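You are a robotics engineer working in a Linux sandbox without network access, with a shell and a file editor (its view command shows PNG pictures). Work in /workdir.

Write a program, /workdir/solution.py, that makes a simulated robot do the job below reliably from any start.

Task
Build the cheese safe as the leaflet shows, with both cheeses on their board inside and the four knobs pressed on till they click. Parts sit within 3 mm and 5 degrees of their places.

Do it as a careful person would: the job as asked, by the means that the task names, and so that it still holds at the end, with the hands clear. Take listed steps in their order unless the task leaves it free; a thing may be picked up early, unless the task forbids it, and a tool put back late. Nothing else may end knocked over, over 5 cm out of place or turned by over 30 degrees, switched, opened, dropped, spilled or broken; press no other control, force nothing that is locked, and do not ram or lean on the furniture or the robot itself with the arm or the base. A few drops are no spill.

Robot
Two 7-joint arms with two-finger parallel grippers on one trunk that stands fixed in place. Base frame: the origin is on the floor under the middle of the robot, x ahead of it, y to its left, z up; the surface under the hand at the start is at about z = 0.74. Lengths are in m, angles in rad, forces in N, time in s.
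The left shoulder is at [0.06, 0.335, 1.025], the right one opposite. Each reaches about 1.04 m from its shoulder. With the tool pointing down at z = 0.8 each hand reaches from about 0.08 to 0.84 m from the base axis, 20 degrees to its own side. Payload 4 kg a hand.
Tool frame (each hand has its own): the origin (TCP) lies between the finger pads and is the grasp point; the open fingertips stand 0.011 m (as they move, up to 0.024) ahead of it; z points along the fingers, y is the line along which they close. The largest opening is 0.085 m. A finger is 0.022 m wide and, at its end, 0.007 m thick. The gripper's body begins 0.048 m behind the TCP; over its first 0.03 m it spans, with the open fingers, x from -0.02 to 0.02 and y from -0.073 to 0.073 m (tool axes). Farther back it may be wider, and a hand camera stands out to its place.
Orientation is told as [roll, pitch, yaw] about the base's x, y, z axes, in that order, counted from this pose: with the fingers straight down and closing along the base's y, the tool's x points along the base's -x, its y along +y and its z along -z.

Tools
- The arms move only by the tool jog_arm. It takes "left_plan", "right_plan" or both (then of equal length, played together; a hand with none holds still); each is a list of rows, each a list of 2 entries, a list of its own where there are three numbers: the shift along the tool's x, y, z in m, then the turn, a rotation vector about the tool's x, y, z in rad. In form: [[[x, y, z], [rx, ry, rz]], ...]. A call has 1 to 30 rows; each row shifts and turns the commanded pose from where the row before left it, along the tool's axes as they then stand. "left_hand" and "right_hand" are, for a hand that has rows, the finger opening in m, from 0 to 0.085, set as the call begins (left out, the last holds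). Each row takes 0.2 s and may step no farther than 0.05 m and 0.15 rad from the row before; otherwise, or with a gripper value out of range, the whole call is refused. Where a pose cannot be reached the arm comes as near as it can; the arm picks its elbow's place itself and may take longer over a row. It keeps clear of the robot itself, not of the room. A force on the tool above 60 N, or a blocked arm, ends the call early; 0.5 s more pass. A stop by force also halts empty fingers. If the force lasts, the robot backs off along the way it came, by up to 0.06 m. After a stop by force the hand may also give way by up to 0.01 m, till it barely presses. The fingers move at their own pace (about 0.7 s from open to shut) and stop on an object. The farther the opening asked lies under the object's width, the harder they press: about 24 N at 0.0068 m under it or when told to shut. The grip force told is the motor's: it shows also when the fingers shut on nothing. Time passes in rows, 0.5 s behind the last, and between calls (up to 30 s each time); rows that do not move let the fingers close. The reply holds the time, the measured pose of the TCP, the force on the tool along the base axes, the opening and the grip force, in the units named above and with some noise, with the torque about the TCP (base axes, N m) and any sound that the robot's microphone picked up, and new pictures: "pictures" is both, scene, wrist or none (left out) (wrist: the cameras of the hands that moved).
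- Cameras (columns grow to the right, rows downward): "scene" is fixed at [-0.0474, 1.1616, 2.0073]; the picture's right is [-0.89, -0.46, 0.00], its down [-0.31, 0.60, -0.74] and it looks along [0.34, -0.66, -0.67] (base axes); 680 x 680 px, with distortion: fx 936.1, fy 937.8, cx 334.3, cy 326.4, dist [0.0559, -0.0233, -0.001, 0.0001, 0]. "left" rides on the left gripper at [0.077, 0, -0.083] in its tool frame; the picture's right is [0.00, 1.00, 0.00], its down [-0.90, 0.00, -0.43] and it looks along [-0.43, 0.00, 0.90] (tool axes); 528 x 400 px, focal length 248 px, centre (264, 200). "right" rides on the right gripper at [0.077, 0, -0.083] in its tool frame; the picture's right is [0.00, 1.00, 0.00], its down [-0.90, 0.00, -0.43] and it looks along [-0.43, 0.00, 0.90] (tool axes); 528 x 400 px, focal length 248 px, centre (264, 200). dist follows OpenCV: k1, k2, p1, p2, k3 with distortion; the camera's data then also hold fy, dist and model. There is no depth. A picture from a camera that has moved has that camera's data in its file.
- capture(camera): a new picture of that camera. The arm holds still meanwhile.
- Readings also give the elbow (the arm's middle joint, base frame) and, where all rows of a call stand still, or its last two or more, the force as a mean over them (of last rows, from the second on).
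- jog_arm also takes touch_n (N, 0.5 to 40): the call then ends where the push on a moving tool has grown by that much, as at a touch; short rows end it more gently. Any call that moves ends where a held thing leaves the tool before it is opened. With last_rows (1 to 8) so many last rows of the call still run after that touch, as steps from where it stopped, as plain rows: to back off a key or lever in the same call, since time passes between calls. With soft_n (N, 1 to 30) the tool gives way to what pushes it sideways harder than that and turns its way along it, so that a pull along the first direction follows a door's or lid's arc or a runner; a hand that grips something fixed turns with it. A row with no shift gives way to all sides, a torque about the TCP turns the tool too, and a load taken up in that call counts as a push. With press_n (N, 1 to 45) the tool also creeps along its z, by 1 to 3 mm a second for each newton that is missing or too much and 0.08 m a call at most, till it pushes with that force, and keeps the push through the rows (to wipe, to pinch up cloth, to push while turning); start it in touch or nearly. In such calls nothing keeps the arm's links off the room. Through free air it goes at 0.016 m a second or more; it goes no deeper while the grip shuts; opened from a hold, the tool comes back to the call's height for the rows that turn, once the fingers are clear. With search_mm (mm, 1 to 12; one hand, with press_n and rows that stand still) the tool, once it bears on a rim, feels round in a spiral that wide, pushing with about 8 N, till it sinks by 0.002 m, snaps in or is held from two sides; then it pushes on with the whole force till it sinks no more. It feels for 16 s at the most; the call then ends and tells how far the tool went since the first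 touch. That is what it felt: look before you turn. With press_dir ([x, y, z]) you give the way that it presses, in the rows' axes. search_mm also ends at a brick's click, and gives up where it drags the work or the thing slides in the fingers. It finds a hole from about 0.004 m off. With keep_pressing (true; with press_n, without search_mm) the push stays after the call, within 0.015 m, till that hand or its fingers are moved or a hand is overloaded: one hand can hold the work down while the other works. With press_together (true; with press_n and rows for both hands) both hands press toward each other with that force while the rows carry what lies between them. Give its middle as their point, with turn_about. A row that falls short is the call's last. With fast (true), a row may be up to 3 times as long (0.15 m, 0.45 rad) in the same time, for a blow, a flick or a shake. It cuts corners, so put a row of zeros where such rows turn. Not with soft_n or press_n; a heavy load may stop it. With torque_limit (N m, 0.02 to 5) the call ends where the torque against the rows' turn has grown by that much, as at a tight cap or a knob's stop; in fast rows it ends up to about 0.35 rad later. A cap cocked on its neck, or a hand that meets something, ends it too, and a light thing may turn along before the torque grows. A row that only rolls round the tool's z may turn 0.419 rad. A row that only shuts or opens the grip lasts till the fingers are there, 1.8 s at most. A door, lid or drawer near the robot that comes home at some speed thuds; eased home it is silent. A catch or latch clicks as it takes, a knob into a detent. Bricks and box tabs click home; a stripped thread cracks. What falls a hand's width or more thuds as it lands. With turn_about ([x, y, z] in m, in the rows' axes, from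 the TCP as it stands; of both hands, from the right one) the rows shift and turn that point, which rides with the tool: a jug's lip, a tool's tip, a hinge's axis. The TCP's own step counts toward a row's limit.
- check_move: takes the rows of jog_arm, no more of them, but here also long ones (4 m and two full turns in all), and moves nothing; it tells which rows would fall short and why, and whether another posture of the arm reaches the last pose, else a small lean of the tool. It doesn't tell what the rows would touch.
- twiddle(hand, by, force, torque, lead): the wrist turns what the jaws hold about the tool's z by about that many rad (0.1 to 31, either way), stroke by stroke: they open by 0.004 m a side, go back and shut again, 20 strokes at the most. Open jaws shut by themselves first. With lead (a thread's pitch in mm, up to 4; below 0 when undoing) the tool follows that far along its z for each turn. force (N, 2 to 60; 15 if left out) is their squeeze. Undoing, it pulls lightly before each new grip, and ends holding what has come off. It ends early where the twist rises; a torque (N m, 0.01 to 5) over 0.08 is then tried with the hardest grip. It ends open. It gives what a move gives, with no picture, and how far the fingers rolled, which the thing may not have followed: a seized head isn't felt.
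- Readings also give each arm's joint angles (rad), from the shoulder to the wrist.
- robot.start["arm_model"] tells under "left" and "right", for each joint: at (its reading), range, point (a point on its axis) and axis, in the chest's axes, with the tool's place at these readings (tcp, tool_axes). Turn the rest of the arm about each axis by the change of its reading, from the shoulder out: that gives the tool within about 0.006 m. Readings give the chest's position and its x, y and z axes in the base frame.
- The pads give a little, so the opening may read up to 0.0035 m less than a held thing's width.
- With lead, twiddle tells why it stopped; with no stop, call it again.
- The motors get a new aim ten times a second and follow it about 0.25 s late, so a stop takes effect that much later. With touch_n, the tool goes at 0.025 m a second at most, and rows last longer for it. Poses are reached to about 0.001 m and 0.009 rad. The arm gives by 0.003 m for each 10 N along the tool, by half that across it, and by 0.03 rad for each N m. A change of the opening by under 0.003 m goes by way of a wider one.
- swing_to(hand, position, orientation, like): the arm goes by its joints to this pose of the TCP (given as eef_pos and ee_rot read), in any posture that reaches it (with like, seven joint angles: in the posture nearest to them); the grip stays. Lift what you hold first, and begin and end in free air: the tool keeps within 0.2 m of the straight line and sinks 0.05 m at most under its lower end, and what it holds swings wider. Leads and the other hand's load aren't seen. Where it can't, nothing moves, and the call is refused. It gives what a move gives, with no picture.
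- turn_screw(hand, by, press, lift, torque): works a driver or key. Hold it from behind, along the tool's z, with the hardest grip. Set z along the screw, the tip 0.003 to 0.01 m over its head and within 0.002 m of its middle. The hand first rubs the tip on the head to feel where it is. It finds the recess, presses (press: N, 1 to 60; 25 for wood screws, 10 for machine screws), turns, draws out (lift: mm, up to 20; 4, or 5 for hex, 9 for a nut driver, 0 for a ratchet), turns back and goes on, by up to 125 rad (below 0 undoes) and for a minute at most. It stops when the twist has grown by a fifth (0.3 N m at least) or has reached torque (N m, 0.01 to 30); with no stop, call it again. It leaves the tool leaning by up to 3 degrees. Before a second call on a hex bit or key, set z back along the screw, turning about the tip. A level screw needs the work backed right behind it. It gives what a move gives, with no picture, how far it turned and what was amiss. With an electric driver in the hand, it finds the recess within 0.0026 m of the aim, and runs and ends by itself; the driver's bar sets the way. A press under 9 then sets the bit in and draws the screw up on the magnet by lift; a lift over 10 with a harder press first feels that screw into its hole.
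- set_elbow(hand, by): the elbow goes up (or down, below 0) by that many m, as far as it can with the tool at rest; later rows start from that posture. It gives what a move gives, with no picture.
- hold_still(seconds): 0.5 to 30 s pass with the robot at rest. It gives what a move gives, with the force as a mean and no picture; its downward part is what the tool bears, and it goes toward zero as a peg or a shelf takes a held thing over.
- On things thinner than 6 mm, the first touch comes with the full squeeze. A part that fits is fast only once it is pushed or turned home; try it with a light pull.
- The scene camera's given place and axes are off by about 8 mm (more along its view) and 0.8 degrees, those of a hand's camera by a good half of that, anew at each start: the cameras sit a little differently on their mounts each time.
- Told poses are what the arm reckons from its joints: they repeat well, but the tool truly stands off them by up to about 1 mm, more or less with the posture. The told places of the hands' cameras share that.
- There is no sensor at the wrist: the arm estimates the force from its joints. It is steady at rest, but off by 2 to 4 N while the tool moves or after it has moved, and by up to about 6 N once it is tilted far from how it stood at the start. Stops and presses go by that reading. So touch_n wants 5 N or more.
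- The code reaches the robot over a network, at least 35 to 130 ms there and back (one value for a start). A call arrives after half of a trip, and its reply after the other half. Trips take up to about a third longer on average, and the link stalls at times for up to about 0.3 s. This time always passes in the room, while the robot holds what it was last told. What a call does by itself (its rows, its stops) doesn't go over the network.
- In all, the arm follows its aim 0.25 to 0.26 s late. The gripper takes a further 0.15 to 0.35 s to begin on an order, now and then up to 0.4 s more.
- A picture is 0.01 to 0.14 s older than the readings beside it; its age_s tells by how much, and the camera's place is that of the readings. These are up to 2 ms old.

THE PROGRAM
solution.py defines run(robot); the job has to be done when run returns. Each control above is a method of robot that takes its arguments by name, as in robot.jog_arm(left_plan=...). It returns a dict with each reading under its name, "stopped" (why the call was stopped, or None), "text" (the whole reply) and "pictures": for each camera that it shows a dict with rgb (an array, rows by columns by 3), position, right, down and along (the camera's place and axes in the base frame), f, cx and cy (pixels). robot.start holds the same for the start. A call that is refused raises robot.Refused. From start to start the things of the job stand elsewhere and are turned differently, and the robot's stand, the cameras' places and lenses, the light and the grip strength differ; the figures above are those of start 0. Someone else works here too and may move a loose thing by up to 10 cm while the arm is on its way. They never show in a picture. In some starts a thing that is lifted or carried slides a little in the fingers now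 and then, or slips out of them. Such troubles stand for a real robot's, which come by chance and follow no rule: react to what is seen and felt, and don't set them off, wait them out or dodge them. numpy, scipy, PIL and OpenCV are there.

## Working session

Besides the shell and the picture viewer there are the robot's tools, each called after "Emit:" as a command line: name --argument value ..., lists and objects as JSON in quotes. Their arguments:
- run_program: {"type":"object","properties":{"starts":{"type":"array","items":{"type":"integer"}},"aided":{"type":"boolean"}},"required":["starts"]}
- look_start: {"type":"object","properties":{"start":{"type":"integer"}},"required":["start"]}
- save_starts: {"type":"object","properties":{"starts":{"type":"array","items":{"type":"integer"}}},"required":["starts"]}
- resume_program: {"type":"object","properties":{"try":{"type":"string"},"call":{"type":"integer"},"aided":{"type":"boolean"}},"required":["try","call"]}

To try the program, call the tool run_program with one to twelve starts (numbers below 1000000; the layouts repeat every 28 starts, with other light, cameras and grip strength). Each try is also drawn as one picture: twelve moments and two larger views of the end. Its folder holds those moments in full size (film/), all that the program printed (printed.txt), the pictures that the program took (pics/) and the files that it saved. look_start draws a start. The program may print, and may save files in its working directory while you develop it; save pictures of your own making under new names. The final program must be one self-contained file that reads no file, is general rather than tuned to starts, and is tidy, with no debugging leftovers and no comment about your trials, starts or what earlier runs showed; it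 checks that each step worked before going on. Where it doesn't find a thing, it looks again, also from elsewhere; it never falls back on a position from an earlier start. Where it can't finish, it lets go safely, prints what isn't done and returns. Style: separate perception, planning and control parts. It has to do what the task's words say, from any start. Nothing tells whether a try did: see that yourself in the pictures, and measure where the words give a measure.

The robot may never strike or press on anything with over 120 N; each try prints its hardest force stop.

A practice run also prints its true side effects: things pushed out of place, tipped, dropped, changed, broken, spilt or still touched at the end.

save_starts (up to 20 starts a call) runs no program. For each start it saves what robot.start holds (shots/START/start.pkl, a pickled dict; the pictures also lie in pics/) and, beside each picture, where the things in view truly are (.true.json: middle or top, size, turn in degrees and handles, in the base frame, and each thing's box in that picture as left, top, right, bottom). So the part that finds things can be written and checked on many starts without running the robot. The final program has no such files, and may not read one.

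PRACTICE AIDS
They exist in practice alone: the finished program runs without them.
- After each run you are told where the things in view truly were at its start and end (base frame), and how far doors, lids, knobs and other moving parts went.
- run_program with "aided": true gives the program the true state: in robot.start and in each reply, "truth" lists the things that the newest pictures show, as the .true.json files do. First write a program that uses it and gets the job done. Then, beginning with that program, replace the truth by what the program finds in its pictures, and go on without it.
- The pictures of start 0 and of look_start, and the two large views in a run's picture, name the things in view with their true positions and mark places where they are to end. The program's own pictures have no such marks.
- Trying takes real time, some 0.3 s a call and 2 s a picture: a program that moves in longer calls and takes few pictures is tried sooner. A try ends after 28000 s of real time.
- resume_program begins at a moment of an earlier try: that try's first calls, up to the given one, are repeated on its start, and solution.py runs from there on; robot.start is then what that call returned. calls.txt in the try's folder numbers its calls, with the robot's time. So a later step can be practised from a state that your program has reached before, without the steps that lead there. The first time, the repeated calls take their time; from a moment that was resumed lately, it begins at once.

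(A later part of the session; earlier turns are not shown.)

```bash
cd /workdir/dev; ls; wc -l src/*; cat build.sh; diff -r src src_v6 | head -200
```

```text
__pycache__
a.png
b.png
build.sh
c2.py
cal0.pkl
colours.py
d1.py
d2.py
d3.py
e1.py
ed.py
exp
fitdev.py
g1.py
h1.py
h2.py
h3.py
ins.sh
k1.py
k2.py
layouts.png
layouts.py
lib.py
m1.py
m2.py
m3.py
m4.py
m5.py
p1.py
pin.py
plot_layouts.py
q1.py
q2.py
r1.py
r2.py
r3.py
r4.py
r5.py
reach.py
sf.py
sheet0.png
sheet12.png
sheet18.png
sheet24.png
sheet6.png
slips.py
src
src_v2
src_v3
src_v4
src_v4b
src_v5
src_v6
t1.py
t2.py
t3.py
t4.py
t5.py
t_k.py
t_sw.py
t_v.py
trace.py
util.py
v1_dev.py
x.py
    34 src/00_head.py
   127 src/10_geometry.py
   257 src/20_shapes.py
   722 src/30_perception.py
    93 src/40_linkage.py
   600 src/45_planner.py
   118 src/50_control.py
   595 src/60_job.py
  2546 total
#!/bin/bash
# build.sh            -> dev build with tracing;  build.sh RUN UPTO -> dev build that replays;  build.sh final
cd /workdir
cat dev/src/*.py > solution.py
if [ "$1" != final ]; then
  R=""; while [ -n "$1" ]; do R="$R('$1', $2), "; shift 2; done; echo "_RESUME = [$R]" >> solution.py
  echo "_FAULTS = ${FAULTS:-{\}}" >> solution.py
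  cat dev/trace.py >> solution.py
fi
python -c "import ast;ast.parse(open('solution.py').read())" && wc -l solution.py
diff -r src/20_shapes.py src_v6/20_shapes.py
203d202
<     Its glimpses are the points that suited it best in earlier searches, each with the first view of that search.
214d212
<     glimpses: tuple = ()
228,233d225
< 
<     def distance(self, point):
<         """How far a point is from the thing, up to 5 cm; below zero when it is inside."""
<         x, y, z = apply(inverse(self.pose), point)
<         solids = zip(np.split(self.shape.boxes, [self.shape.squares]), [(x, y, z), (np.hypot(x, y), 0, z)])
<         return min(box_distance(boxes, np.array([local])) for boxes, local in solids if len(boxes))
diff -r src/30_perception.py src_v6/30_perception.py
667,674d666
<     def has_room(self, trial, others):
<         """Whether a part can be at a pose: over the table, not where another is, and if round and loose, outside all."""
<         if trial.skin[:, 2].min() < self.height - 4 * MM or self.margin(trial.centre) < 0:
<             return False
<         if trial.holder or trial.shape.symmetry:
<             return all(np.linalg.norm(other.centre - trial.centre) > 5 * MM for other in others if other.shape is trial.shape)
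<         return all(other.distance(trial.centre) > trial.shape.size.min() / 2 - 3 * MM for other in others)
< 
676,684c668,669
<         """Searches the views for a part that may have fallen; tells whether it is found.
< 
<         A faint sighting will do where other views have shown the same.
<         """
<         def near(points, distance):
<             return any(np.linalg.norm(trial.centre - point) < distance for point in points)
< 
<         swarm, best, most = Swarm(self, part, views), None, 0.45
<         glimpses = [point for point, view in part.glimpses if view not in views]
---
>         """Searches the views for a part that may have fallen; tells whether it is found."""
>         swarm, best, most = Swarm(self, part, views), None, 0.68
687,689c672,675
<             worth = merit + 0.1 * credit + 0.18 * near(glimpses, 7 * MM) - 0.2 * near(part.mirages, 0.03)
<             telling = merit > FOUND and (credit > 0.5 or not part.shape.symmetry)
<             if telling and worth > most and self.has_room(trial, self.besides(part)):
---
>             mirage = any(np.linalg.norm(trial.centre - point) < 0.03 for point in part.mirages)
>             borne = trial.skin[:, 2].min() > self.height - 4 * MM and self.margin(trial.centre) > 0
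>             worth = merit + 0.1 * credit - 0.2 * mirage
>             if borne and merit > FOUND and worth > most and (credit > 0.5 or not part.shape.symmetry):
691,692c677
<         part.glimpses += ((best.centre, views[0]),) if best else ()
<         if most < 0.68:
---
>         if not best:
diff -r src/45_planner.py src_v6/45_planner.py
288,295c288,289
<     def nooks(self):
<         """The points beside and in the big things at which a small one is hidden from afar."""
<         base, = self.bench.named("base")
<         sides = np.array([X, -X, Y, -Y]) * (BASE.size / 2 + 20 * MM)
<         return [*apply(base.pose, sides), *[thing.centre for thing in self.bench.named("panel rack", "post rack", "base")]]
< 
<     def lookouts(self, arms, thing, spot):
<         """Poses from which a hand camera shows a thing at a spot from several sides, each with its arm."""
---
>     def lookouts(self, arms, thing):
>         """Poses from which a hand camera shows the table round a thing from several sides, each with its arm."""
298c292
<             tool = hand_pose((*spot[:2], height), heading) @ pose(0.05 * X)
---
>             tool = hand_pose((*thing.centre[:2], height), heading) @ pose(0.05 * X)
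diff -r src/60_job.py src_v6/60_job.py
76c76
<         self.move(*route[0], opening=opening, pace=0.026 if self.load else 0.048, look=look)
---
>         self.move(*route[0], opening=opening, pace=0.033 if self.load else 0.048, look=look)
104,105c104,105
<     def look_round(self, thing, spot):
<         """Studies the table round a spot from several sides."""
---
>     def look_round(self, thing):
>         """Studies the table round a thing from several sides."""
107c107
<         for arm, lookout in self.planner.lookouts(self.arms, thing, spot):
---
>         for arm, lookout in self.planner.lookouts(self.arms, thing):
115,124d114
<     def comb(self, thing):
<         """Searches the whole table for a thing: from above, where it was glimpsed, and in the nooks."""
<         with suppress(Mishap):
<             self.survey(self.bench.review)
<         for spot in [point for point, _ in thing.glimpses[-1:]] + self.planner.nooks():
<             if thing.astray:
<                 self.look_round(thing, spot)
<         if thing.astray:
<             raise Mishap(f"the {thing.name} is nowhere to be found")
< 
134c124
<             self.look_round(thing, thing.centre)
---
>             self.look_round(thing)
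137c127
<                 self.comb(thing)
---
>                 self.survey(self.bench.review)
231c221
<         thing.holder, thing.fumbles, thing.glimpses, self.load = None, 0, (), load
---
>         thing.holder, thing.fumbles, self.load = None, 0, load
324,325c314,315
<             for force in (7, 10, 14):
<                 if "snap" not in arm.sounds[heard:] and (force < 14 or self.still_up(seat) < 6 * MM):
---
>             for force in (7, 10):
>                 if "snap" not in arm.sounds[heard:]:
```

```bash
cd /workdir/dev; cat src/00_head.py src/60_job.py
```

```text
"""Builds the cheese safe in the leaflet's order: board, cheeses, posts, short and long panels, roof, knobs.

The file has five parts: the geometry of the things, perception (hand cameras only), planning
(grasps and paths), control (arm motions) and the job itself. Lengths are in m, angles in rad,
and a pose is a 4 x 4 matrix. A thing's frame has its origin under its middle and z pointing up.
"""
import itertools
import re
from collections import Counter
from contextlib import contextmanager, suppress
from dataclasses import dataclass, replace
from functools import cached_property, lru_cache
from typing import NamedTuple

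import cv2
import numpy as np
from scipy import ndimage
from scipy.optimize import least_squares
from scipy.spatial import cKDTree
from scipy.spatial.distance import cdist
from scipy.spatial.transform import Rotation

MM = 1e-3
DEG = np.pi / 180
X, Y, Z = np.eye(3)


class Mishap(Exception):
    """A step didn't go as planned; stray is the thing, if any, whose place is no longer known."""

    def __init__(self, text, stray=None):
        super().__init__(text)
        if stray:
            stray.astray = True


# ======================================================================================
# The job
# ======================================================================================

class Worker:
    """Both arms at the bench: getting about, and finding things."""

    SURVEYS = ((((0.62, 0.06, 1.12), 0, 25), ((0.66, 0.02, 1.04), -90, 10),
                ((0.62, -0.04, 1.02), 90, 10), ((0.56, -0.12, 1.02), -140, 0)),
               (((0.56, 0.22, 1.06), -20, 15), ((0.68, -0.1, 1.04), 10, 20),
                ((0.5, 0.05, 1.04), 140, 0), ((0.46, -0.05, 1.04), -60, 5)))

    def __init__(self, robot):
        self.arms = [Arm(robot, "left"), Arm(robot, "right")]
        self.arm, self.helper = self.arms
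        self.bench = Bench()
        self.planner = Planner(self.bench)
        self.load = None
        self.watched = None

    @property
    def free_air(self):
        """The height from which on a hand may swing."""
        return self.bench.height + (0.33 if self.load else 0.25)

    def rise(self, arm, height):
        if height - arm.aim[2, 3] > 5 * MM:
            arm.lift(height - arm.aim[2, 3], rest=0)

    def park(self, arm):
        place = hand_pose((0.36, arm.outward * 0.56, 1.08), arm.outward * 0.6)
        if gap(arm.tool, place)[0] > 0.02:
            self.rise(arm, self.bench.height + 0.25)
            arm.swing(place)

    def use(self, arm):
        """Makes room for one arm by parking the other."""
        if self.watched:
            self.park(self.helper)
        self.arm, self.helper = self.arms if arm is self.arms[0] else self.arms[::-1]
        self.watched = None
        self.park(self.helper)

    def carry(self):
        """Brings the model of the held thing along with the hand, if it is still there."""
        if self.load:
            thing, hold, grip, _ = self.load
            thing.pose = self.arm.tool @ hold
            if not self.arm.holds(grip.width):
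                self.load = None
                thing.pose = shifted(thing.pose, (self.bench.height - thing.skin[:, 2].min()) * Z)
                raise Mishap(f"the {thing.name} fell out of the fingers", thing)

    def move(self, *path, **options):
        """Follows a path on which nothing should be met."""
        arrived = self.arm.follow(*path, **options)
        self.carry()
        if not arrived:
            raise Mishap(f"the {self.arm.side} arm was stopped on its way")

    def cross(self, end, opening=None, look=False):
        """Goes over all things till the hand is above a pose; gives the rest of the way down."""
        arm = self.arm
        spread = round(opening or arm.opening, 3)
        route = self.planner.route(arm.linkage, arm.angles, arm.aim, end, spread, self.load)
        if route is None or not self.load and abs(arm.angles[2]) > 0.35:
            if gateway := self.planner.gateway(arm.linkage, end, self.free_air, spread, self.load):
                self.rise(arm, self.free_air)
                self.carry()
                arm.swing(gateway[0])
                route = gateway[1]
        if route is None:
            raise Mishap(f"there is no way for the {arm.side} arm")
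        self.move(*route[0], opening=opening, pace=0.026 if self.load else 0.048, look=look)
        return route[1]

    def travel(self, end, opening=None):
        """Goes over all things to a pose, feeling its way down, and looks from there."""
        self.move(*self.cross(end, opening), touch_n=12, look=True)

    def overview(self, survey):
        """Pictures of the whole table, from both hands."""
        views = []
        for arm, middle in zip(self.arms, (0.15, -0.3)):
            self.use(arm)
            self.rise(arm, self.free_air)
            for (x, y, z), heading, pitch in survey:
                arm.swing(hand_pose((x, middle + arm.outward * y, z), arm.outward * heading * DEG, pitch * DEG))
                views.append(arm.look())
        return views

    def survey(self, study):
        """Has a method of the bench study the whole table, from more sides if it misses something."""
        views = []
        for survey in self.SURVEYS:
            views += self.overview(survey)
            missing = study(views)
            if not missing:
                return
        raise Mishap("not found: " + ", ".join(missing))

    def look_round(self, thing, spot):
        """Studies the table round a spot from several sides."""
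        views = []
        for arm, lookout in self.planner.lookouts(self.arms, thing, spot):
            with suppress(Mishap):
                self.use(arm)
                self.travel(lookout, 0.085)
                views.append(arm.view)
        if views:
            self.bench.review(views, 0.15)

    def comb(self, thing):
        """Searches the whole table for a thing: from above, where it was glimpsed, and in the nooks."""
        with suppress(Mishap):
            self.survey(self.bench.review)
        for spot in [point for point, _ in thing.glimpses[-1:]] + self.planner.nooks():
            if thing.astray:
                self.look_round(thing, spot)
        if thing.astray:
            raise Mishap(f"the {thing.name} is nowhere to be found")

    def search(self, thing):
        """Looks for a thing that has been moved or dropped: from round about, and else all over the table.

        What is found from afar is looked at again from nearby.
        """
        spots = []
        while len(spots) < 4 and all(np.linalg.norm((thing.centre - spot)[:2]) > 0.05 for spot in spots):
            spots.append(thing.centre)
            thing.astray, thing.mirages = True, ()
            self.look_round(thing, thing.centre)
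            if thing.astray:
                thing.mirages = spots[1:]
                self.comb(thing)

    def see(self, thing):
        """Updates a thing, and what it stands in, from the last view, in which it has to be about where it was."""
        if thing.holder:
            self.see(thing.holder)
        found = self.bench.track(thing, [self.arm.view])
        if found.bad:
            raise Mishap(f"the {thing.name} isn't where it was", thing)
        thing.astray = False
        return found

    def watch(self, seat):
        """Has the other arm look at a seat from the side."""
        if seat.carrier and not self.watched:
            point = apply(seat.goal, PARTS[seat.name].centre) + 0.75 * seat.hover * Z
            for post in self.planner.watchposts(self.helper, self.arm, point)[:5]:
                with suppress(Mishap):
                    self.helper.swing(post)
                    self.watched = seat.carrier
                    return

    def views(self):
        """The last view, and one from the arm that watches, made to agree with it on where the carrier stands."""
        if self.watched:
            side = self.helper.look()
            found = self.bench.discord(self.watched, side)
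            if found.good:
                side.told = inverse(found.change) @ side.told
                return [self.arm.view, side]
        return [self.arm.view]


class Handler(Worker):
    """Takes things up and puts them into seats."""

    def reach(self, pick):
        """Brings the open fingers round a thing."""
        arm, thing, grip = pick.arm, pick.thing, pick.grip
        way = lane(thing.pose @ grip.onset)

        def grasp(rise=0.0):
            return arm.linkage.eased(shifted(thing.pose @ grip.onset, rise * way))

        def check(leeway, grooves=False):
            planned = grasp()
            self.see(thing)
            if grooves:
                self.bench.face_grooves(thing, [arm.view])
            if np.greater(gap(planned, grasp()), (leeway, 20 * DEG)).any():
                raise Mishap(f"the {thing.name} stands otherwise than was thought")

        above = np.max((thing.skin - (thing.pose @ grip.pads)[:3, 3]) @ way) + 35 * MM
        self.use(arm)
        self.travel(grasp(above), grip.opening)
        check(12 * MM, thing.shape is POST)
        arm.follow(grasp(above - 20 * MM), rest=0)
        if arm.follow(grasp(), touch_n=10, look=True):
            check(4 * MM)
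            if gap(arm.tool, grasp())[0] > 1.5 * MM:
                arm.follow(arm.corrected(grasp()))
        elif not thing.fallen or gap(arm.tool, grasp())[0] > 4 * MM:
            arm.follow(shifted(arm.aim, above * way))
            raise Mishap(f"the hand met something at the {thing.name}", thing)
        else:
            arm.follow(shifted(arm.aim, 1.5 * MM * way))

    def gripped(self, pick):
        """The load of a hand that has just shut: the pads have centred the thing and turned it square to them."""
        error = along_pads(inverse(pick.arm.tool) @ pick.thing.pose @ pick.grip.tool)
        return Load(pick.thing, error @ inverse(pick.grip.tool), pick.grip, pick.thing.pose)

    def take(self, pick):
        """Grips a thing and draws it out of its place."""
        arm, thing, grip = pick.arm, pick.thing, pick.grip
        self.reach(pick)
        if grip.outward:
            arm.follow(arm.aim @ pose(13 * MM * Z), touch_n=5, rest=3)
            arm.follow(arm.aim @ pose(1.2 * MM * Z))
            for opening in (3.5 * MM, 0.3 * MM, -3 * MM):
                arm.follow(opening=grip.width + opening, rest=4)
        if thing.shape is CHEESE:
            arm.grip_gently(grip.width)
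        else:
            arm.shut()
        if not arm.holds(grip.width):
            self.give_up(pick, f"the fingers missed the {thing.name}")
        load, low = self.gripped(pick), arm.tool
        arm.follow(arm.linkage.eased(shifted(arm.aim, Planner.DRAW * lane(arm.aim))), pace=0.008, rest=2)
        if not arm.holds(grip.width):
            self.give_up(pick, f"the {thing.name} slipped out")
        if gap(arm.tool, low)[0] < Planner.DRAW / 2:
            arm.follow(low, touch_n=8)
            self.give_up(pick, f"the {thing.name} can't be drawn out")
        thing.holder, thing.fumbles, thing.glimpses, self.load = None, 0, (), load

    def give_up(self, pick, reason):
        """Draws the fingers off a thing that they have failed to take; other grips are favoured from then on."""
        pick.grip.cost += 0.3
        pick.thing.fumbles += 1
        pick.arm.open(pick.grip.opening)
        pick.arm.follow(pick.arm.linkage.eased(shifted(pick.arm.aim, 0.05 * lane(pick.arm.aim))))
        raise Mishap(reason, pick.thing)

    def see_load(self):
        """Measures how the thing sits in the hand."""
        self.carry()
        thing, _, grip, _ = self.load
        pads = self.arm.tool @ pads_in_tool(grip.width)
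        if self.bench.track_held(thing, self.views(), pads, rolls=thing.shape is KNOB or grip.outward).bad:
            raise Mishap(f"the {thing.name} isn't to be made out in the hand")
        self.load = self.load._replace(hold=inverse(self.arm.tool) @ thing.pose)

    def hand_over(self, plan):
        """Passes the held thing to the other hand."""
        giver, taker, thing = self.arm, plan.arm, plan.thing
        self.travel(plan.meeting @ inverse(self.load.hold))
        self.see_load()
        self.move(plan.meeting @ inverse(self.load.hold), pace=0.01)
        taker.swing(thing.pose @ plan.grip.tool @ pose(-Planner.REACH_IN * Z))
        for back in (65 * MM, 0):
            arrived = taker.follow(thing.pose @ plan.grip.tool @ pose(-back * Z), opening=plan.grip.opening, touch_n=7, look=True)
            if (found := self.bench.discord(thing, taker.view)).good:
                thing.pose = found.change @ thing.pose
        if arrived:
            taker.shut()
        if not (arrived and taker.holds(plan.grip.width)):
            taker.open(plan.grip.opening)
            taker.follow(taker.aim @ pose(-Planner.REACH_IN * Z))
            raise Mishap(f"the {thing.name} couldn't be handed over")
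        self.load = self.gripped(plan)._replace(origin=self.load.origin)
        giver.open(plan.giver.grip.opening)
        giver.follow(giver.aim @ pose(-Planner.REACH_IN * Z), pace=0.015)
        self.use(taker)

    def above(self, plan, rise, skew):
        """The tool's pose for the held thing that far above its goal, turned by skew about the end that is in view."""
        tool = shifted(plan.seat.spun(plan.spin) @ inverse(self.load.hold), rise * Z)
        return turned(tool, skew * Z, apply(tool, 0.05 * X))

    def see_seat(self, seat):
        if seat.carrier:
            self.see(seat.carrier)
        for guide in seat.guides:
            self.bench.track_guide(guide.part, guide.drawn, self.arm.view)

    def line_up(self, plan, skew):
        """Brings the held thing down to just above the mouth of its seat, measuring both on the way."""
        arm, seat, skin = self.arm, plan.seat, plan.thing.shape.skin
        for rise in (seat.hover, seat.depth + 3 * MM):
            target = self.above(plan, rise, skew)
            sink = plan.thing.skin[:, 2].min() - apply(target @ self.load.hold, skin)[:, 2].min()
            self.move(arm.linkage.eased(shifted(target, max(sink, 0) * Z)), target, touch_n=8, look=True)
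            if seat.name != "roof":
                self.see_seat(seat)
            self.see_load()
        target, foot = self.above(plan, seat.depth + 3 * MM, skew), apply(self.load.hold, skin[skin[:, 2] < 5 * MM])
        for _ in range(3):
            astray = np.linalg.norm((apply(arm.tool, foot) - apply(target, foot))[:, :2], axis=1).max()
            if astray < 0.8 * MM and gap(arm.tool, target)[1] < 0.012:
                break
            arm.follow(between(arm.aim, arm.corrected(target), 0.7))

    def still_up(self, seat):
        """How far the held thing is above its goal."""
        self.carry()
        return self.load.thing.centre[2] - apply(seat.goal, self.load.thing.shape.centre)[2]

    def push(self, seat, force):
        """Lowers the held thing till it bears; tells how far it then is above its goal."""
        self.arm.follow(shifted(self.arm.aim, -(self.still_up(seat) + 6 * MM) * Z), touch_n=force, rest=2)
        return self.still_up(seat)

    def enter_grooves(self):
        """Lowers a panel a little way, and checks that no corner has caught on a post and swung it in the fingers."""
        hold = self.load.hold
        free = self.arm.follow(shifted(self.arm.aim, -12 * MM * Z), touch_n=7, look=True)
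        self.see_load()
        if not free or gap(hold, self.load.hold)[1] > 0.03:
            raise Mishap(f"the {self.load.thing.name} caught on a post")

    def lower(self, plan):
        """Lowers the held thing into its seat, till it is felt to be all the way in."""
        arm, seat, heard = self.arm, plan.seat, len(self.arm.sounds)
        if not seat.depth:
            arm.follow(shifted(arm.aim, -self.still_up(seat) * Z), touch_n=6)
        elif seat.name == "knob":
            for force in (7, 10, 14):
                if "snap" not in arm.sounds[heard:] and (force < 14 or self.still_up(seat) < 6 * MM):
                    self.push(seat, force)
        else:
            grooved = seat.guides and "panel" in seat.name
            if grooved:
                self.enter_grooves()
            if self.push(seat, 7) > max(seat.depth / 2, 3 * MM) and not grooved:
                arm.press(12, search_mm=4)
            if self.still_up(seat) > 3 * MM:
                self.push(seat, 10)
        short = self.still_up(seat) > (6 if seat.name == "knob" else 3.5) * MM and "snap" not in arm.sounds[heard:]
        if short and not self.looks_seated(plan):
            raise Mishap(f"the {seat.name} doesn't go in")

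    def looks_seated(self, plan):
        """Whether the views show the held thing in its seat rather than where the hand has it, as after a slide."""
        self.arm.look()
        views = self.views()
        seated, held = (self.bench.support_at(plan.thing, place, views) for place in (plan.seat.spun(plan.spin), plan.thing.pose))
        return seated > max(held + 0.05, LIKELY)

    def try_seat(self, plan, skew):
        """Carries the held thing over its seat and puts it in; tells whether the grip, as it has become, allows that."""
        seat = plan.seat
        self.cross(self.above(plan, seat.hover, skew), look=True)
        if skew or "panel" in seat.name:
            self.watch(seat)
        self.carry()
        if seat.name != "roof":
            self.see_seat(seat)
        self.see_load()
        slid = np.greater(gap(self.load.actual.pads, plan.grip.pads), (3 * MM, 3 * DEG)).any()
        if slid and not self.planner.allows(plan, self.load.actual):
            return False
        self.line_up(plan, skew)
        self.lower(plan)
        return True

    def insert(self, plan):
        """Brings the held thing into a seat and lets go of it."""
        thing, seat = plan.thing, plan.seat
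        self.use(plan.arm)
        for skew in (0, 0.008, -0.008):
            try:
                if not self.try_seat(plan, skew):
                    break
                thing.pose, thing.holder, seat.part = seat.spun(plan.spin), seat.carrier, thing
                thing.fallen = thing.astray = tilt_of(thing.pose) > 0.2
                return self.let_go(plan)
            except Mishap as mishap:
                if not self.load:
                    raise
                print(f"{mishap}; trying again")
                self.arm.lift(max(seat.hover - self.still_up(seat), 5 * MM), pace=0.01)
                self.carry()
                if seat.carrier and seat.carrier.astray:
                    self.arm.lift(0.06, look=True)
                    self.carry()
                    self.bench.relocate(seat.carrier, [self.arm.view], 0.13)
                    seat.carrier.astray = False
        raise Mishap(f"the {seat.name} can't be put in")

    def let_go(self, pick):
        """Opens the fingers, draws them off the thing and looks at it."""
        self.arm.open(pick.grip.opening)
        self.load = None
        self.arm.lift(pick.thing.skin[:, 2].max() - self.arm.tool[2, 3] + 58 * MM, look=True)

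    def put_away(self):
        """Puts the held thing into its rack or on the table, or at least sets it down without a fall."""
        thing, _, grip, _ = self.load
        with suppress(Mishap):
            if plan := self.planner.stowage(self.arm, self.load):
                self.insert(plan)
        thing.astray = True
        if self.load:
            self.arm.lift(self.bench.height - thing.skin[:, 2].min(), touch_n=6)
            self.carry()
            self.let_go(Pick(0, self.arm, thing, grip))

    def bring(self, plan):
        """Carries a transfer through; the hands are empty afterwards, come what may."""
        thing = plan.thing
        thing.haunts = thing.haunt, replace(thing, pose=plan.seat.spun(plan.spin), holder=plan.seat.carrier).haunt
        try:
            self.take(plan.giver or plan)
            plan.seat.part = None
            if plan.giver:
                self.hand_over(plan)
            self.insert(plan)
        finally:
            if self.load:
                self.put_away()

    def poke(self, pick, shift):
        """Pushes or drags a thing over the table with shut fingers, and finds it again."""
        arm, thing, way = pick.arm, pick.thing, unit(shift)
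        self.reach(pick)
        thing.fumbles, start = 0, arm.tool
        if pick.grip.outward:
            arm.follow(shifted(arm.aim, -20 * MM * Z), touch_n=5, rest=2)
            arm.press(9, shifted(arm.aim, shift + 10 * MM * way), pace=0.004, rest=1)
        else:
            arm.follow(shifted(arm.aim, shift + 10 * MM * way), touch_n=7)
        thing.pose = shifted(thing.pose, (arm.tool - start)[:3, 3] * (X + Y) - 10 * MM * way)
        arm.follow(shifted(arm.aim, 2 * MM * (Z - way)), arm.linkage.eased(shifted(arm.aim, 0.07 * Z)))
        self.search(thing)

    def slide(self, carrier, shift):
        """Slides the base or a rack over the table by a part that sits in it."""
        back, plans = inverse(carrier.pose), []
        for part in self.bench.family(carrier)[1:]:
            if part.shape.symmetry:
                there = Seat(part.name, carrier, back @ shifted(part.pose, shift))
                plans.append(self.planner.transfer(self.arms, [part], there, HANDLING[part.name].grips, 0))
        plan = min(filter(None, plans), key=lambda plan: plan.cost, default=None)
        if plan is None:
            raise Mishap(f"the {carrier.name} can't be shifted")
        self.reach(plan)
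        self.arm.shut()
        way, goal = unit(shift), carrier.pose[:3, 3] + shift
        for _ in range(3):
            rest = (goal - carrier.pose[:3, 3]) @ way
            if rest > 1.5 * MM:
                self.arm.follow(shifted(self.arm.aim, rest * way), pace=0.005, look=True)
                self.bench.move(carrier, pose(rest * way))
                self.bench.track(carrier, [self.arm.view], lead=0)
        self.arm.follow(shifted(self.arm.aim, -3 * MM * way))
        self.let_go(plan)
        self.see(plan.thing)


class Builder(Handler):
    """Takes the leaflet's steps one by one, looking before and after each."""

    TRIES = 14

    def __init__(self, robot):
        super().__init__(robot)
        self.seats = []
        self.homes = {}

    @property
    def open_seats(self):
        return [seat for seat in self.seats if not seat.done]

    def loose_parts(self, name):
        return [thing for thing in self.bench.named(name) if all(seat.part is not thing for seat in self.seats)]

    def bring_nearer(self, base):
        """Slides the base nearer, by the board in it, if the arms can't reach all seats; tells whether it did."""
        shift = self.planner.base_shift(self.arms, base, self.open_seats) if self.seats[0].done else 0 * X
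        if shift.any():
            self.slide(base, shift)
        return shift.any()

    def clear_way(self, seat, parts):
        """Slides a rack aside where it bars the way to a part, or else pushes the part into the open."""
        racks = [rack for rack in self.bench.named("post rack", "panel rack") if len(self.bench.family(rack)) > 1]
        if clearing := self.planner.way_clearing(self.arms, parts, seat, racks):
            self.homes.setdefault(clearing[0], clearing[0].centre)
            self.slide(*clearing)
        elif poke := first(self.planner.poke(self.arms, part) for part in parts if not part.holder):
            self.poke(*poke)
        else:
            raise Mishap(f"no {seat.name} can be brought to its place", max(parts, key=lambda part: part.fallen))

    def tidy(self):
        """Slides the racks back that have been moved aside by more than a little."""
        while self.homes:
            rack, home = self.homes.popitem()
            if np.linalg.norm(home - rack.centre) > 0.045:
                self.slide(rack, (home - rack.centre) * (X + Y))

    def choose(self, seat):
        """Plans the next move for a seat: with the part that is in it already, a fallen one, or any loose one."""
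        def rescue(things):
            return first(self.planner.rescue(self.arms, thing, seat) for thing in things)

        for _ in range(4):
            parts = [seat.part] if seat.part else self.loose_parts(seat.name)
            fallen, standing = [part for part in parts if part.fallen], [part for part in parts if not part.fallen]
            if poke := first(self.planner.poke(self.arms, part) for part in fallen if part.fumbles >= 2):
                self.poke(*poke)
                continue
            if plan := rescue(fallen) or self.planner.transfer(self.arms, standing, seat, HANDLING[seat.name].grips):
                return plan
            if not self.bring_nearer(seat.carrier):
                if plan := rescue(standing):
                    return plan
                self.clear_way(seat, parts)
        raise Mishap(f"the way to a {seat.name} is still barred")

    def clicked(self, seat, sounds):
        """Whether a knob is fast, by what was heard meanwhile; a pop that isn't its own puts the other knobs in doubt."""
        fast = seat.clicked
        for sound in sounds:
            if sound == "pop" and not fast:
                for other in self.seats:
                    other.done &= other.name != "knob"
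            fast = {"snap": True, "pop": False}.get(sound, fast)
        return fast

    def fill(self, seat):
        """Brings a part into a seat, or a step nearer to it, and checks how it sits."""
        if seat is self.seats[1]:
            self.bring_nearer(seat.carrier)
        plan = self.choose(seat)
        if plan.seat.name == "roof" and plan.seat is seat and not seat.part:
            self.use(plan.arm)
            self.travel(shifted(seat.spun(plan.spin) @ plan.grip.tool, 24 * MM * Z), plan.grip.opening)
            self.see_seat(seat)
        plan.arm.sounds.clear()
        try:
            self.bring(plan)
        finally:
            seat.clicked = seat.name == "knob" and self.clicked(seat, plan.arm.sounds)
        found = self.bench.track(plan.thing, self.views())
        if not (found.good and found.support > (0.5 if seat.name == "cheese" else 0.6) and plan.seat.holds(plan.thing)):
            raise Mishap(f"the {seat.name} needs a closer look", plan.thing)
        if plan.seat is seat:
            if seat.name == "knob" and not seat.clicked:
                raise Mishap("the knob didn't click")
            seat.done = True
            self.tidy()

    def take_stock(self):
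        """Notes which seats hold their parts, after things have been found anew."""
        for seat in self.seats:
            if seat.done and seat.holds(seat.part, 5 * MM, 6 * DEG):
                continue
            if seat.part and not seat.holds(seat.part, 15 * MM, 30 * DEG):
                seat.part, seat.clicked = None, False
            for part in self.loose_parts(seat.name):
                if not seat.part and seat.holds(part, 15 * MM, 30 * DEG):
                    seat.part = part
            if seat.part:
                seat.part.holder, seat.part.fallen = seat.carrier, False
            seat.done = bool(seat.part and seat.holds(seat.part, 3.5 * MM, 6 * DEG) and (seat.clicked or seat.name != "knob"))

    def build(self):
        self.survey(self.bench.discover)
        self.seats, tries = leaflet_seats(self.bench.named("base")[0]), Counter()
        while self.open_seats:
            seat = self.open_seats[0]
            tries[seat] += 1
            if tries[seat] > self.TRIES:
                raise Mishap(f"giving up on a {seat.name}")
            try:
                self.fill(seat)
            except Mishap as mishap:
                print(f"{mishap}; looking again")
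                for thing in self.bench.things:
                    if thing.astray:
                        self.search(thing)
                if tries[seat] % 4 == 0:
                    self.survey(self.bench.review)
                self.take_stock()


def run(robot):
    builder = Builder(robot)
    try:
        builder.build()
    except (Mishap, ArithmeticError, LookupError, ValueError) as trouble:
        print(f"stopping: {trouble}")
    for arm in (builder.helper, builder.arm):
        with suppress(Mishap):
            builder.park(arm)
    left = [seat.name for seat in builder.open_seats] if builder.seats else list(PARTS)
    print("not in place: " + ", ".join(left) if left else "the cheese safe is built")
```

```bash
cd /workdir/dev; export OMP_NUM_THREADS=1; (time timeout 500 python k1.py "" 1 0) 2>&1 | tail -20
```

```text
board 1 / 1 steps [0 1]
cheese 2 / 2 steps [0 2]
post 4 / 4 steps [0 4]
short panel 2 / 2 steps [0 2]
long panel 2 / 2 steps [0 2]
roof 1 / 1 steps [0 1]
knob 4 / 4 steps [0 4]

real	0m19.432s
user	0m19.326s
sys	0m0.092s
```

```bash
cd /workdir/dev; export OMP_NUM_THREADS=1; sed -n 1,200p k1.py; (time timeout 550 python k1.py "knob,long panel" 1 12 15 19) 2>&1 | tail -40
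```

```text
# offline: the whole job on a kinematic fake robot, with random drops; perception is told the truth
from p1 import *
import lib, traceback
G=lib.__dict__
class Refused(Exception): pass
class Fake:
    Refused=Refused
    def __init__(s,layout):
        s.start=dict(pickle.load(open(f'/workdir/shots/{layout}/start.pkl','rb')));s.start['pictures']={}
        s.L={k:A(s.start,k).linkage for k in('left','right')};s.q={k:np.array(s.start[k+'_joint angles']) for k in s.L}
        s.aim={k:s.L[k].forward(s.q[k])[0] for k in s.L};s.w={k:.085 for k in s.L};s.notes=[];s.job=None;s.calls=0
    def reply(s,stopped=None):
        o={'stopped':stopped}
        for k,L in s.L.items():
            T=L.forward(s.q[k])[0];o.update({k+'_eef_pos':T[:3,3],k+'_ee_rot':Rotation.from_matrix(T[:3,:3]@Arm.DOWN).as_euler('xyz'),k+'_joint angles':s.q[k],k+'_force':[0,0,0],k+'_width':s.w[k],k+'_finger_force':0})
        return o
    def check(s,k,T,what):
        J=s.job;B=J.bench;load=J.load;skip=[load and load.thing,getattr(J,'target',None)]
        pts=np.vstack([t.skin for t in B.things if t not in skip]);boxes=hand_boxes(round(s.w[k],3))
        if box_distance(boxes,apply(inverse(T),pts),2*MM)<-1.5*MM:
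            t=min((t for t in B.things if t not in skip),key=lambda t:box_distance(boxes,apply(inverse(T),t.skin)));s.note(f'HIT {what} {t.name}')
        if apply(T,np.vstack([box_corners(b) for b in boxes]))[:,2].min()<B.height-2*MM: s.note('HIT table') if 'panel' not in getattr(J,'target').name else 0
    def note(s,t):
        if t not in s.notes[-3:]: s.notes.append(t)
    def jog_arm(s,**kw):
        s.calls+=1;k='left' if 'left_plan' in kw else 'right';L=s.L[k]
        if k+'_hand' in kw: s.w[k]=kw[k+'_hand'] or getattr(s.job,'width',0)
        for i,(d,r) in enumerate(kw[k+'_plan']):
            assert np.linalg.norm(d)<=.05 and np.linalg.norm(r)<=.15
            s.aim[k]=s.aim[k]@pose(d,turn(r));q=L.solve(s.aim[k],s.q[k])
            if q is None or np.any((q<L.low)|(q>L.high)):
                q=L.posture(s.aim[k]) if q is not None and abs(q[6])<L.high[6] else None
                if q is None: s.note('SHORT');s.aim[k]=L.forward(s.q[k])[0];return s.reply()
            s.q[k]=q
            if np.any(d) or np.any(r): s.check(k,s.aim[k],'jog')
        return s.reply()
    def swing_to(s,hand,position,orientation,like):
        s.calls+=1;L=s.L[hand];old=s.q[hand];s.q[hand]=np.array(like);s.aim[hand]=L.forward(s.q[hand])[0];s.check(hand,s.aim[hand],'swing');return s.reply()
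    def hold_still(s,**kw): return s.reply()
ok=lambda *a,**k:Fit(np.eye(4),.9,100,True)
Bench.track=Bench.track_held=Bench.discord=ok;Bench.track_guide=Bench.face_grooves=lambda *a:None
class NoView: told=np.eye(4)
Arm.view=NoView();Arm.holds=lambda s,w:True;Arm.grip_gently=lambda s,w:s.shut()
def review(s,views,d=0):
    for t in s.things: t.astray=False
    return []
Bench.review=review
def lower(s,plan): s.arm.follow(shifted(s.arm.aim,-s.still_up(plan.seat)*Z));s.arm.sounds.append('snap')
Handler.lower=lower
_reach=Handler.reach
def reach(s,pick):
    s.target=pick.thing;s.width=pick.grip.width;_reach(s,pick)
Handler.reach=reach
def lying(thing,rng):
    n=thing.name;yaw=turn(rng.uniform(0,6.3)*Z)
    tilt={'post':90,'short panel':90,'long panel':90,'knob':rng.choice([83,83,83,0]),'cheese':rng.choice([0,0,0,90])}.get(n,0)
    return yaw@turn(tilt*DEG*X)@turn((rng.integers(4)*np.pi/2 if n=='post' else 0)*Z)
def drop(J,thing,spot,rng):
    B=J.bench
    for i in range(300):
        R=lying(thing,rng);at=spot[:2]+rng.normal(size=2)*(.02+i*4e-4);P=pose((*at,0),R)@pose(-thing.shape.centre);P=shifted(P,(B.height-apply(P,thing.shape.skin)[:,2].min())*Z)
        pts=apply(P,thing.shape.skin)
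        if B.margin(at)>.04 and all(box_distance(t.shape.boxes,apply(inverse(t.pose),pts))>MM and box_distance(thing.shape.boxes,apply(inverse(P),t.skin))>MM for t in B.things if t is not thing):
            thing.pose=P;thing.fallen=tilt_of(P)>.2;thing.holder=None;return
def trial(layout,seed,names,rate=1):
    rng=np.random.default_rng(seed);R=Fake(layout);J=R.job=Builder(R);B=bench_of(layout);J.bench=J.planner.bench=B
    if len(B.named('knob'))<4:
        k=Thing('knob',KNOB,np.eye(4));B.things.append(k)
        while True:
            drop(J,k,np.array([.55,0.]),rng)
            if not k.fallen: break
    J.seats=leaflet_seats(B.named('base')[0]);results=[]
    G['print']=lambda *a:R.note(' '.join(map(str,a)))
    for seat in J.seats:
        R.notes=[];t0=time.time();steps=[];saved=[(t,t.pose.copy(),t.holder) for t in B.things]
        try:
            if seat is J.seats[1]: J.bring_nearer(seat.carrier)
            plan=J.choose(seat);saved=[(t,t.pose.copy(),t.holder) for t in B.things];th=plan.thing;dropped=seat.name in names and rng.random()<rate
            if dropped:
                u=rng.random();drop(J,th,th.centre*(1-u)+seat.goal[:3,3]*u,rng);where=f'{th.centre[:2].round(2)} yaw {np.degrees(np.arctan2(th.pose[1,2],th.pose[0,2])):.0f} t{tilt_of(th.pose)/DEG:.0f}';keep=[(t.name,t.pose.copy()) for t in B.things]
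                J.look_round(th,th.centre)
            if dropped or not names:
                others=[t for t in J.loose_parts(seat.name) if t is not th];J.loose_parts=lambda name,f=Builder.loose_parts:[t for t in f(J,name) if not dropped or t not in others]
                for _ in range(5):
                    try: J.fill(seat);steps.append('+')
                    except Mishap as m: steps.append(str(m));J.load=None;review(B,[]);J.take_stock()
                    if seat.done or 'can be brought' in steps[-1]: break
                del J.loose_parts
                if not seat.done or R.notes or os.environ.get('V'): print(layout,seed,seat.name,where if dropped else '','OK' if seat.done else 'FAIL',steps,R.notes,f'{time.time()-t0:.0f}s',flush=True)
                if not seat.done and dropped: pickle.dump((layout,keep,[t.holder and B.things.index(t.holder) for t in B.things],B.things.index(th),J.seats.index(seat),B.outline),open(f'/tmp/fail/{layout}_{seed}_{J.seats.index(seat)}.pkl','wb'))
                results.append((seat.name,seat.done,len(steps)))
        except Exception: print(layout,seed,seat.name,traceback.format_exc()[-700:]);return results
        if not seat.done:
            for t,p,h in saved: t.pose,t.holder=p,h
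            th.pose,th.holder,th.fallen,seat.part,seat.done=seat.goal,seat.carrier,False,th,True
    return results
if __name__=='__main__':
    names=[n for n in sys.argv[1].split(',') if n];out=[]
    for s in map(int,sys.argv[3:]): out+=trial(s,int(sys.argv[2])*100+s,names)
    for n in PARTS:
        r=[x for x in out if x[0]==n]
        if r: print(n,sum(x[1] for x in r),'/',len(r),'steps',np.bincount([x[2] for x in r if x[1]]))
12 112 knob [ 0.64 -0.08] yaw -176 t83 FAIL ['no knob can be brought to its place'] [] 10s
19 119 knob [ 0.66 -0.13] yaw -105 t83 FAIL ['no knob can be brought to its place'] [] 10s
long panel 6 / 6 steps [0 6]
knob 10 / 12 steps [0 2 5 3]

real	2m27.845s
user	2m27.276s
sys	0m0.515s
```

```bash
cd /workdir/dev; awk 'length>125 {print FILENAME": "FNR": "length}' src/*.py | wc -l; awk 'length>120 {print FILENAME": "FNR": "length}' src/*.py | wc -l; python -m pyflakes --version; python -m flake8 --version; python -m black --version
```

```text
20
48
python3.13: No module named pyflakes
python3.13: No module named flake8
python3.13: No module named black
```

```bash
cd /workdir; rm -rf dev/src_v7; cp -r dev/src dev/src_v7; dev/build.sh final
```

```text
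2546 solution.py
```

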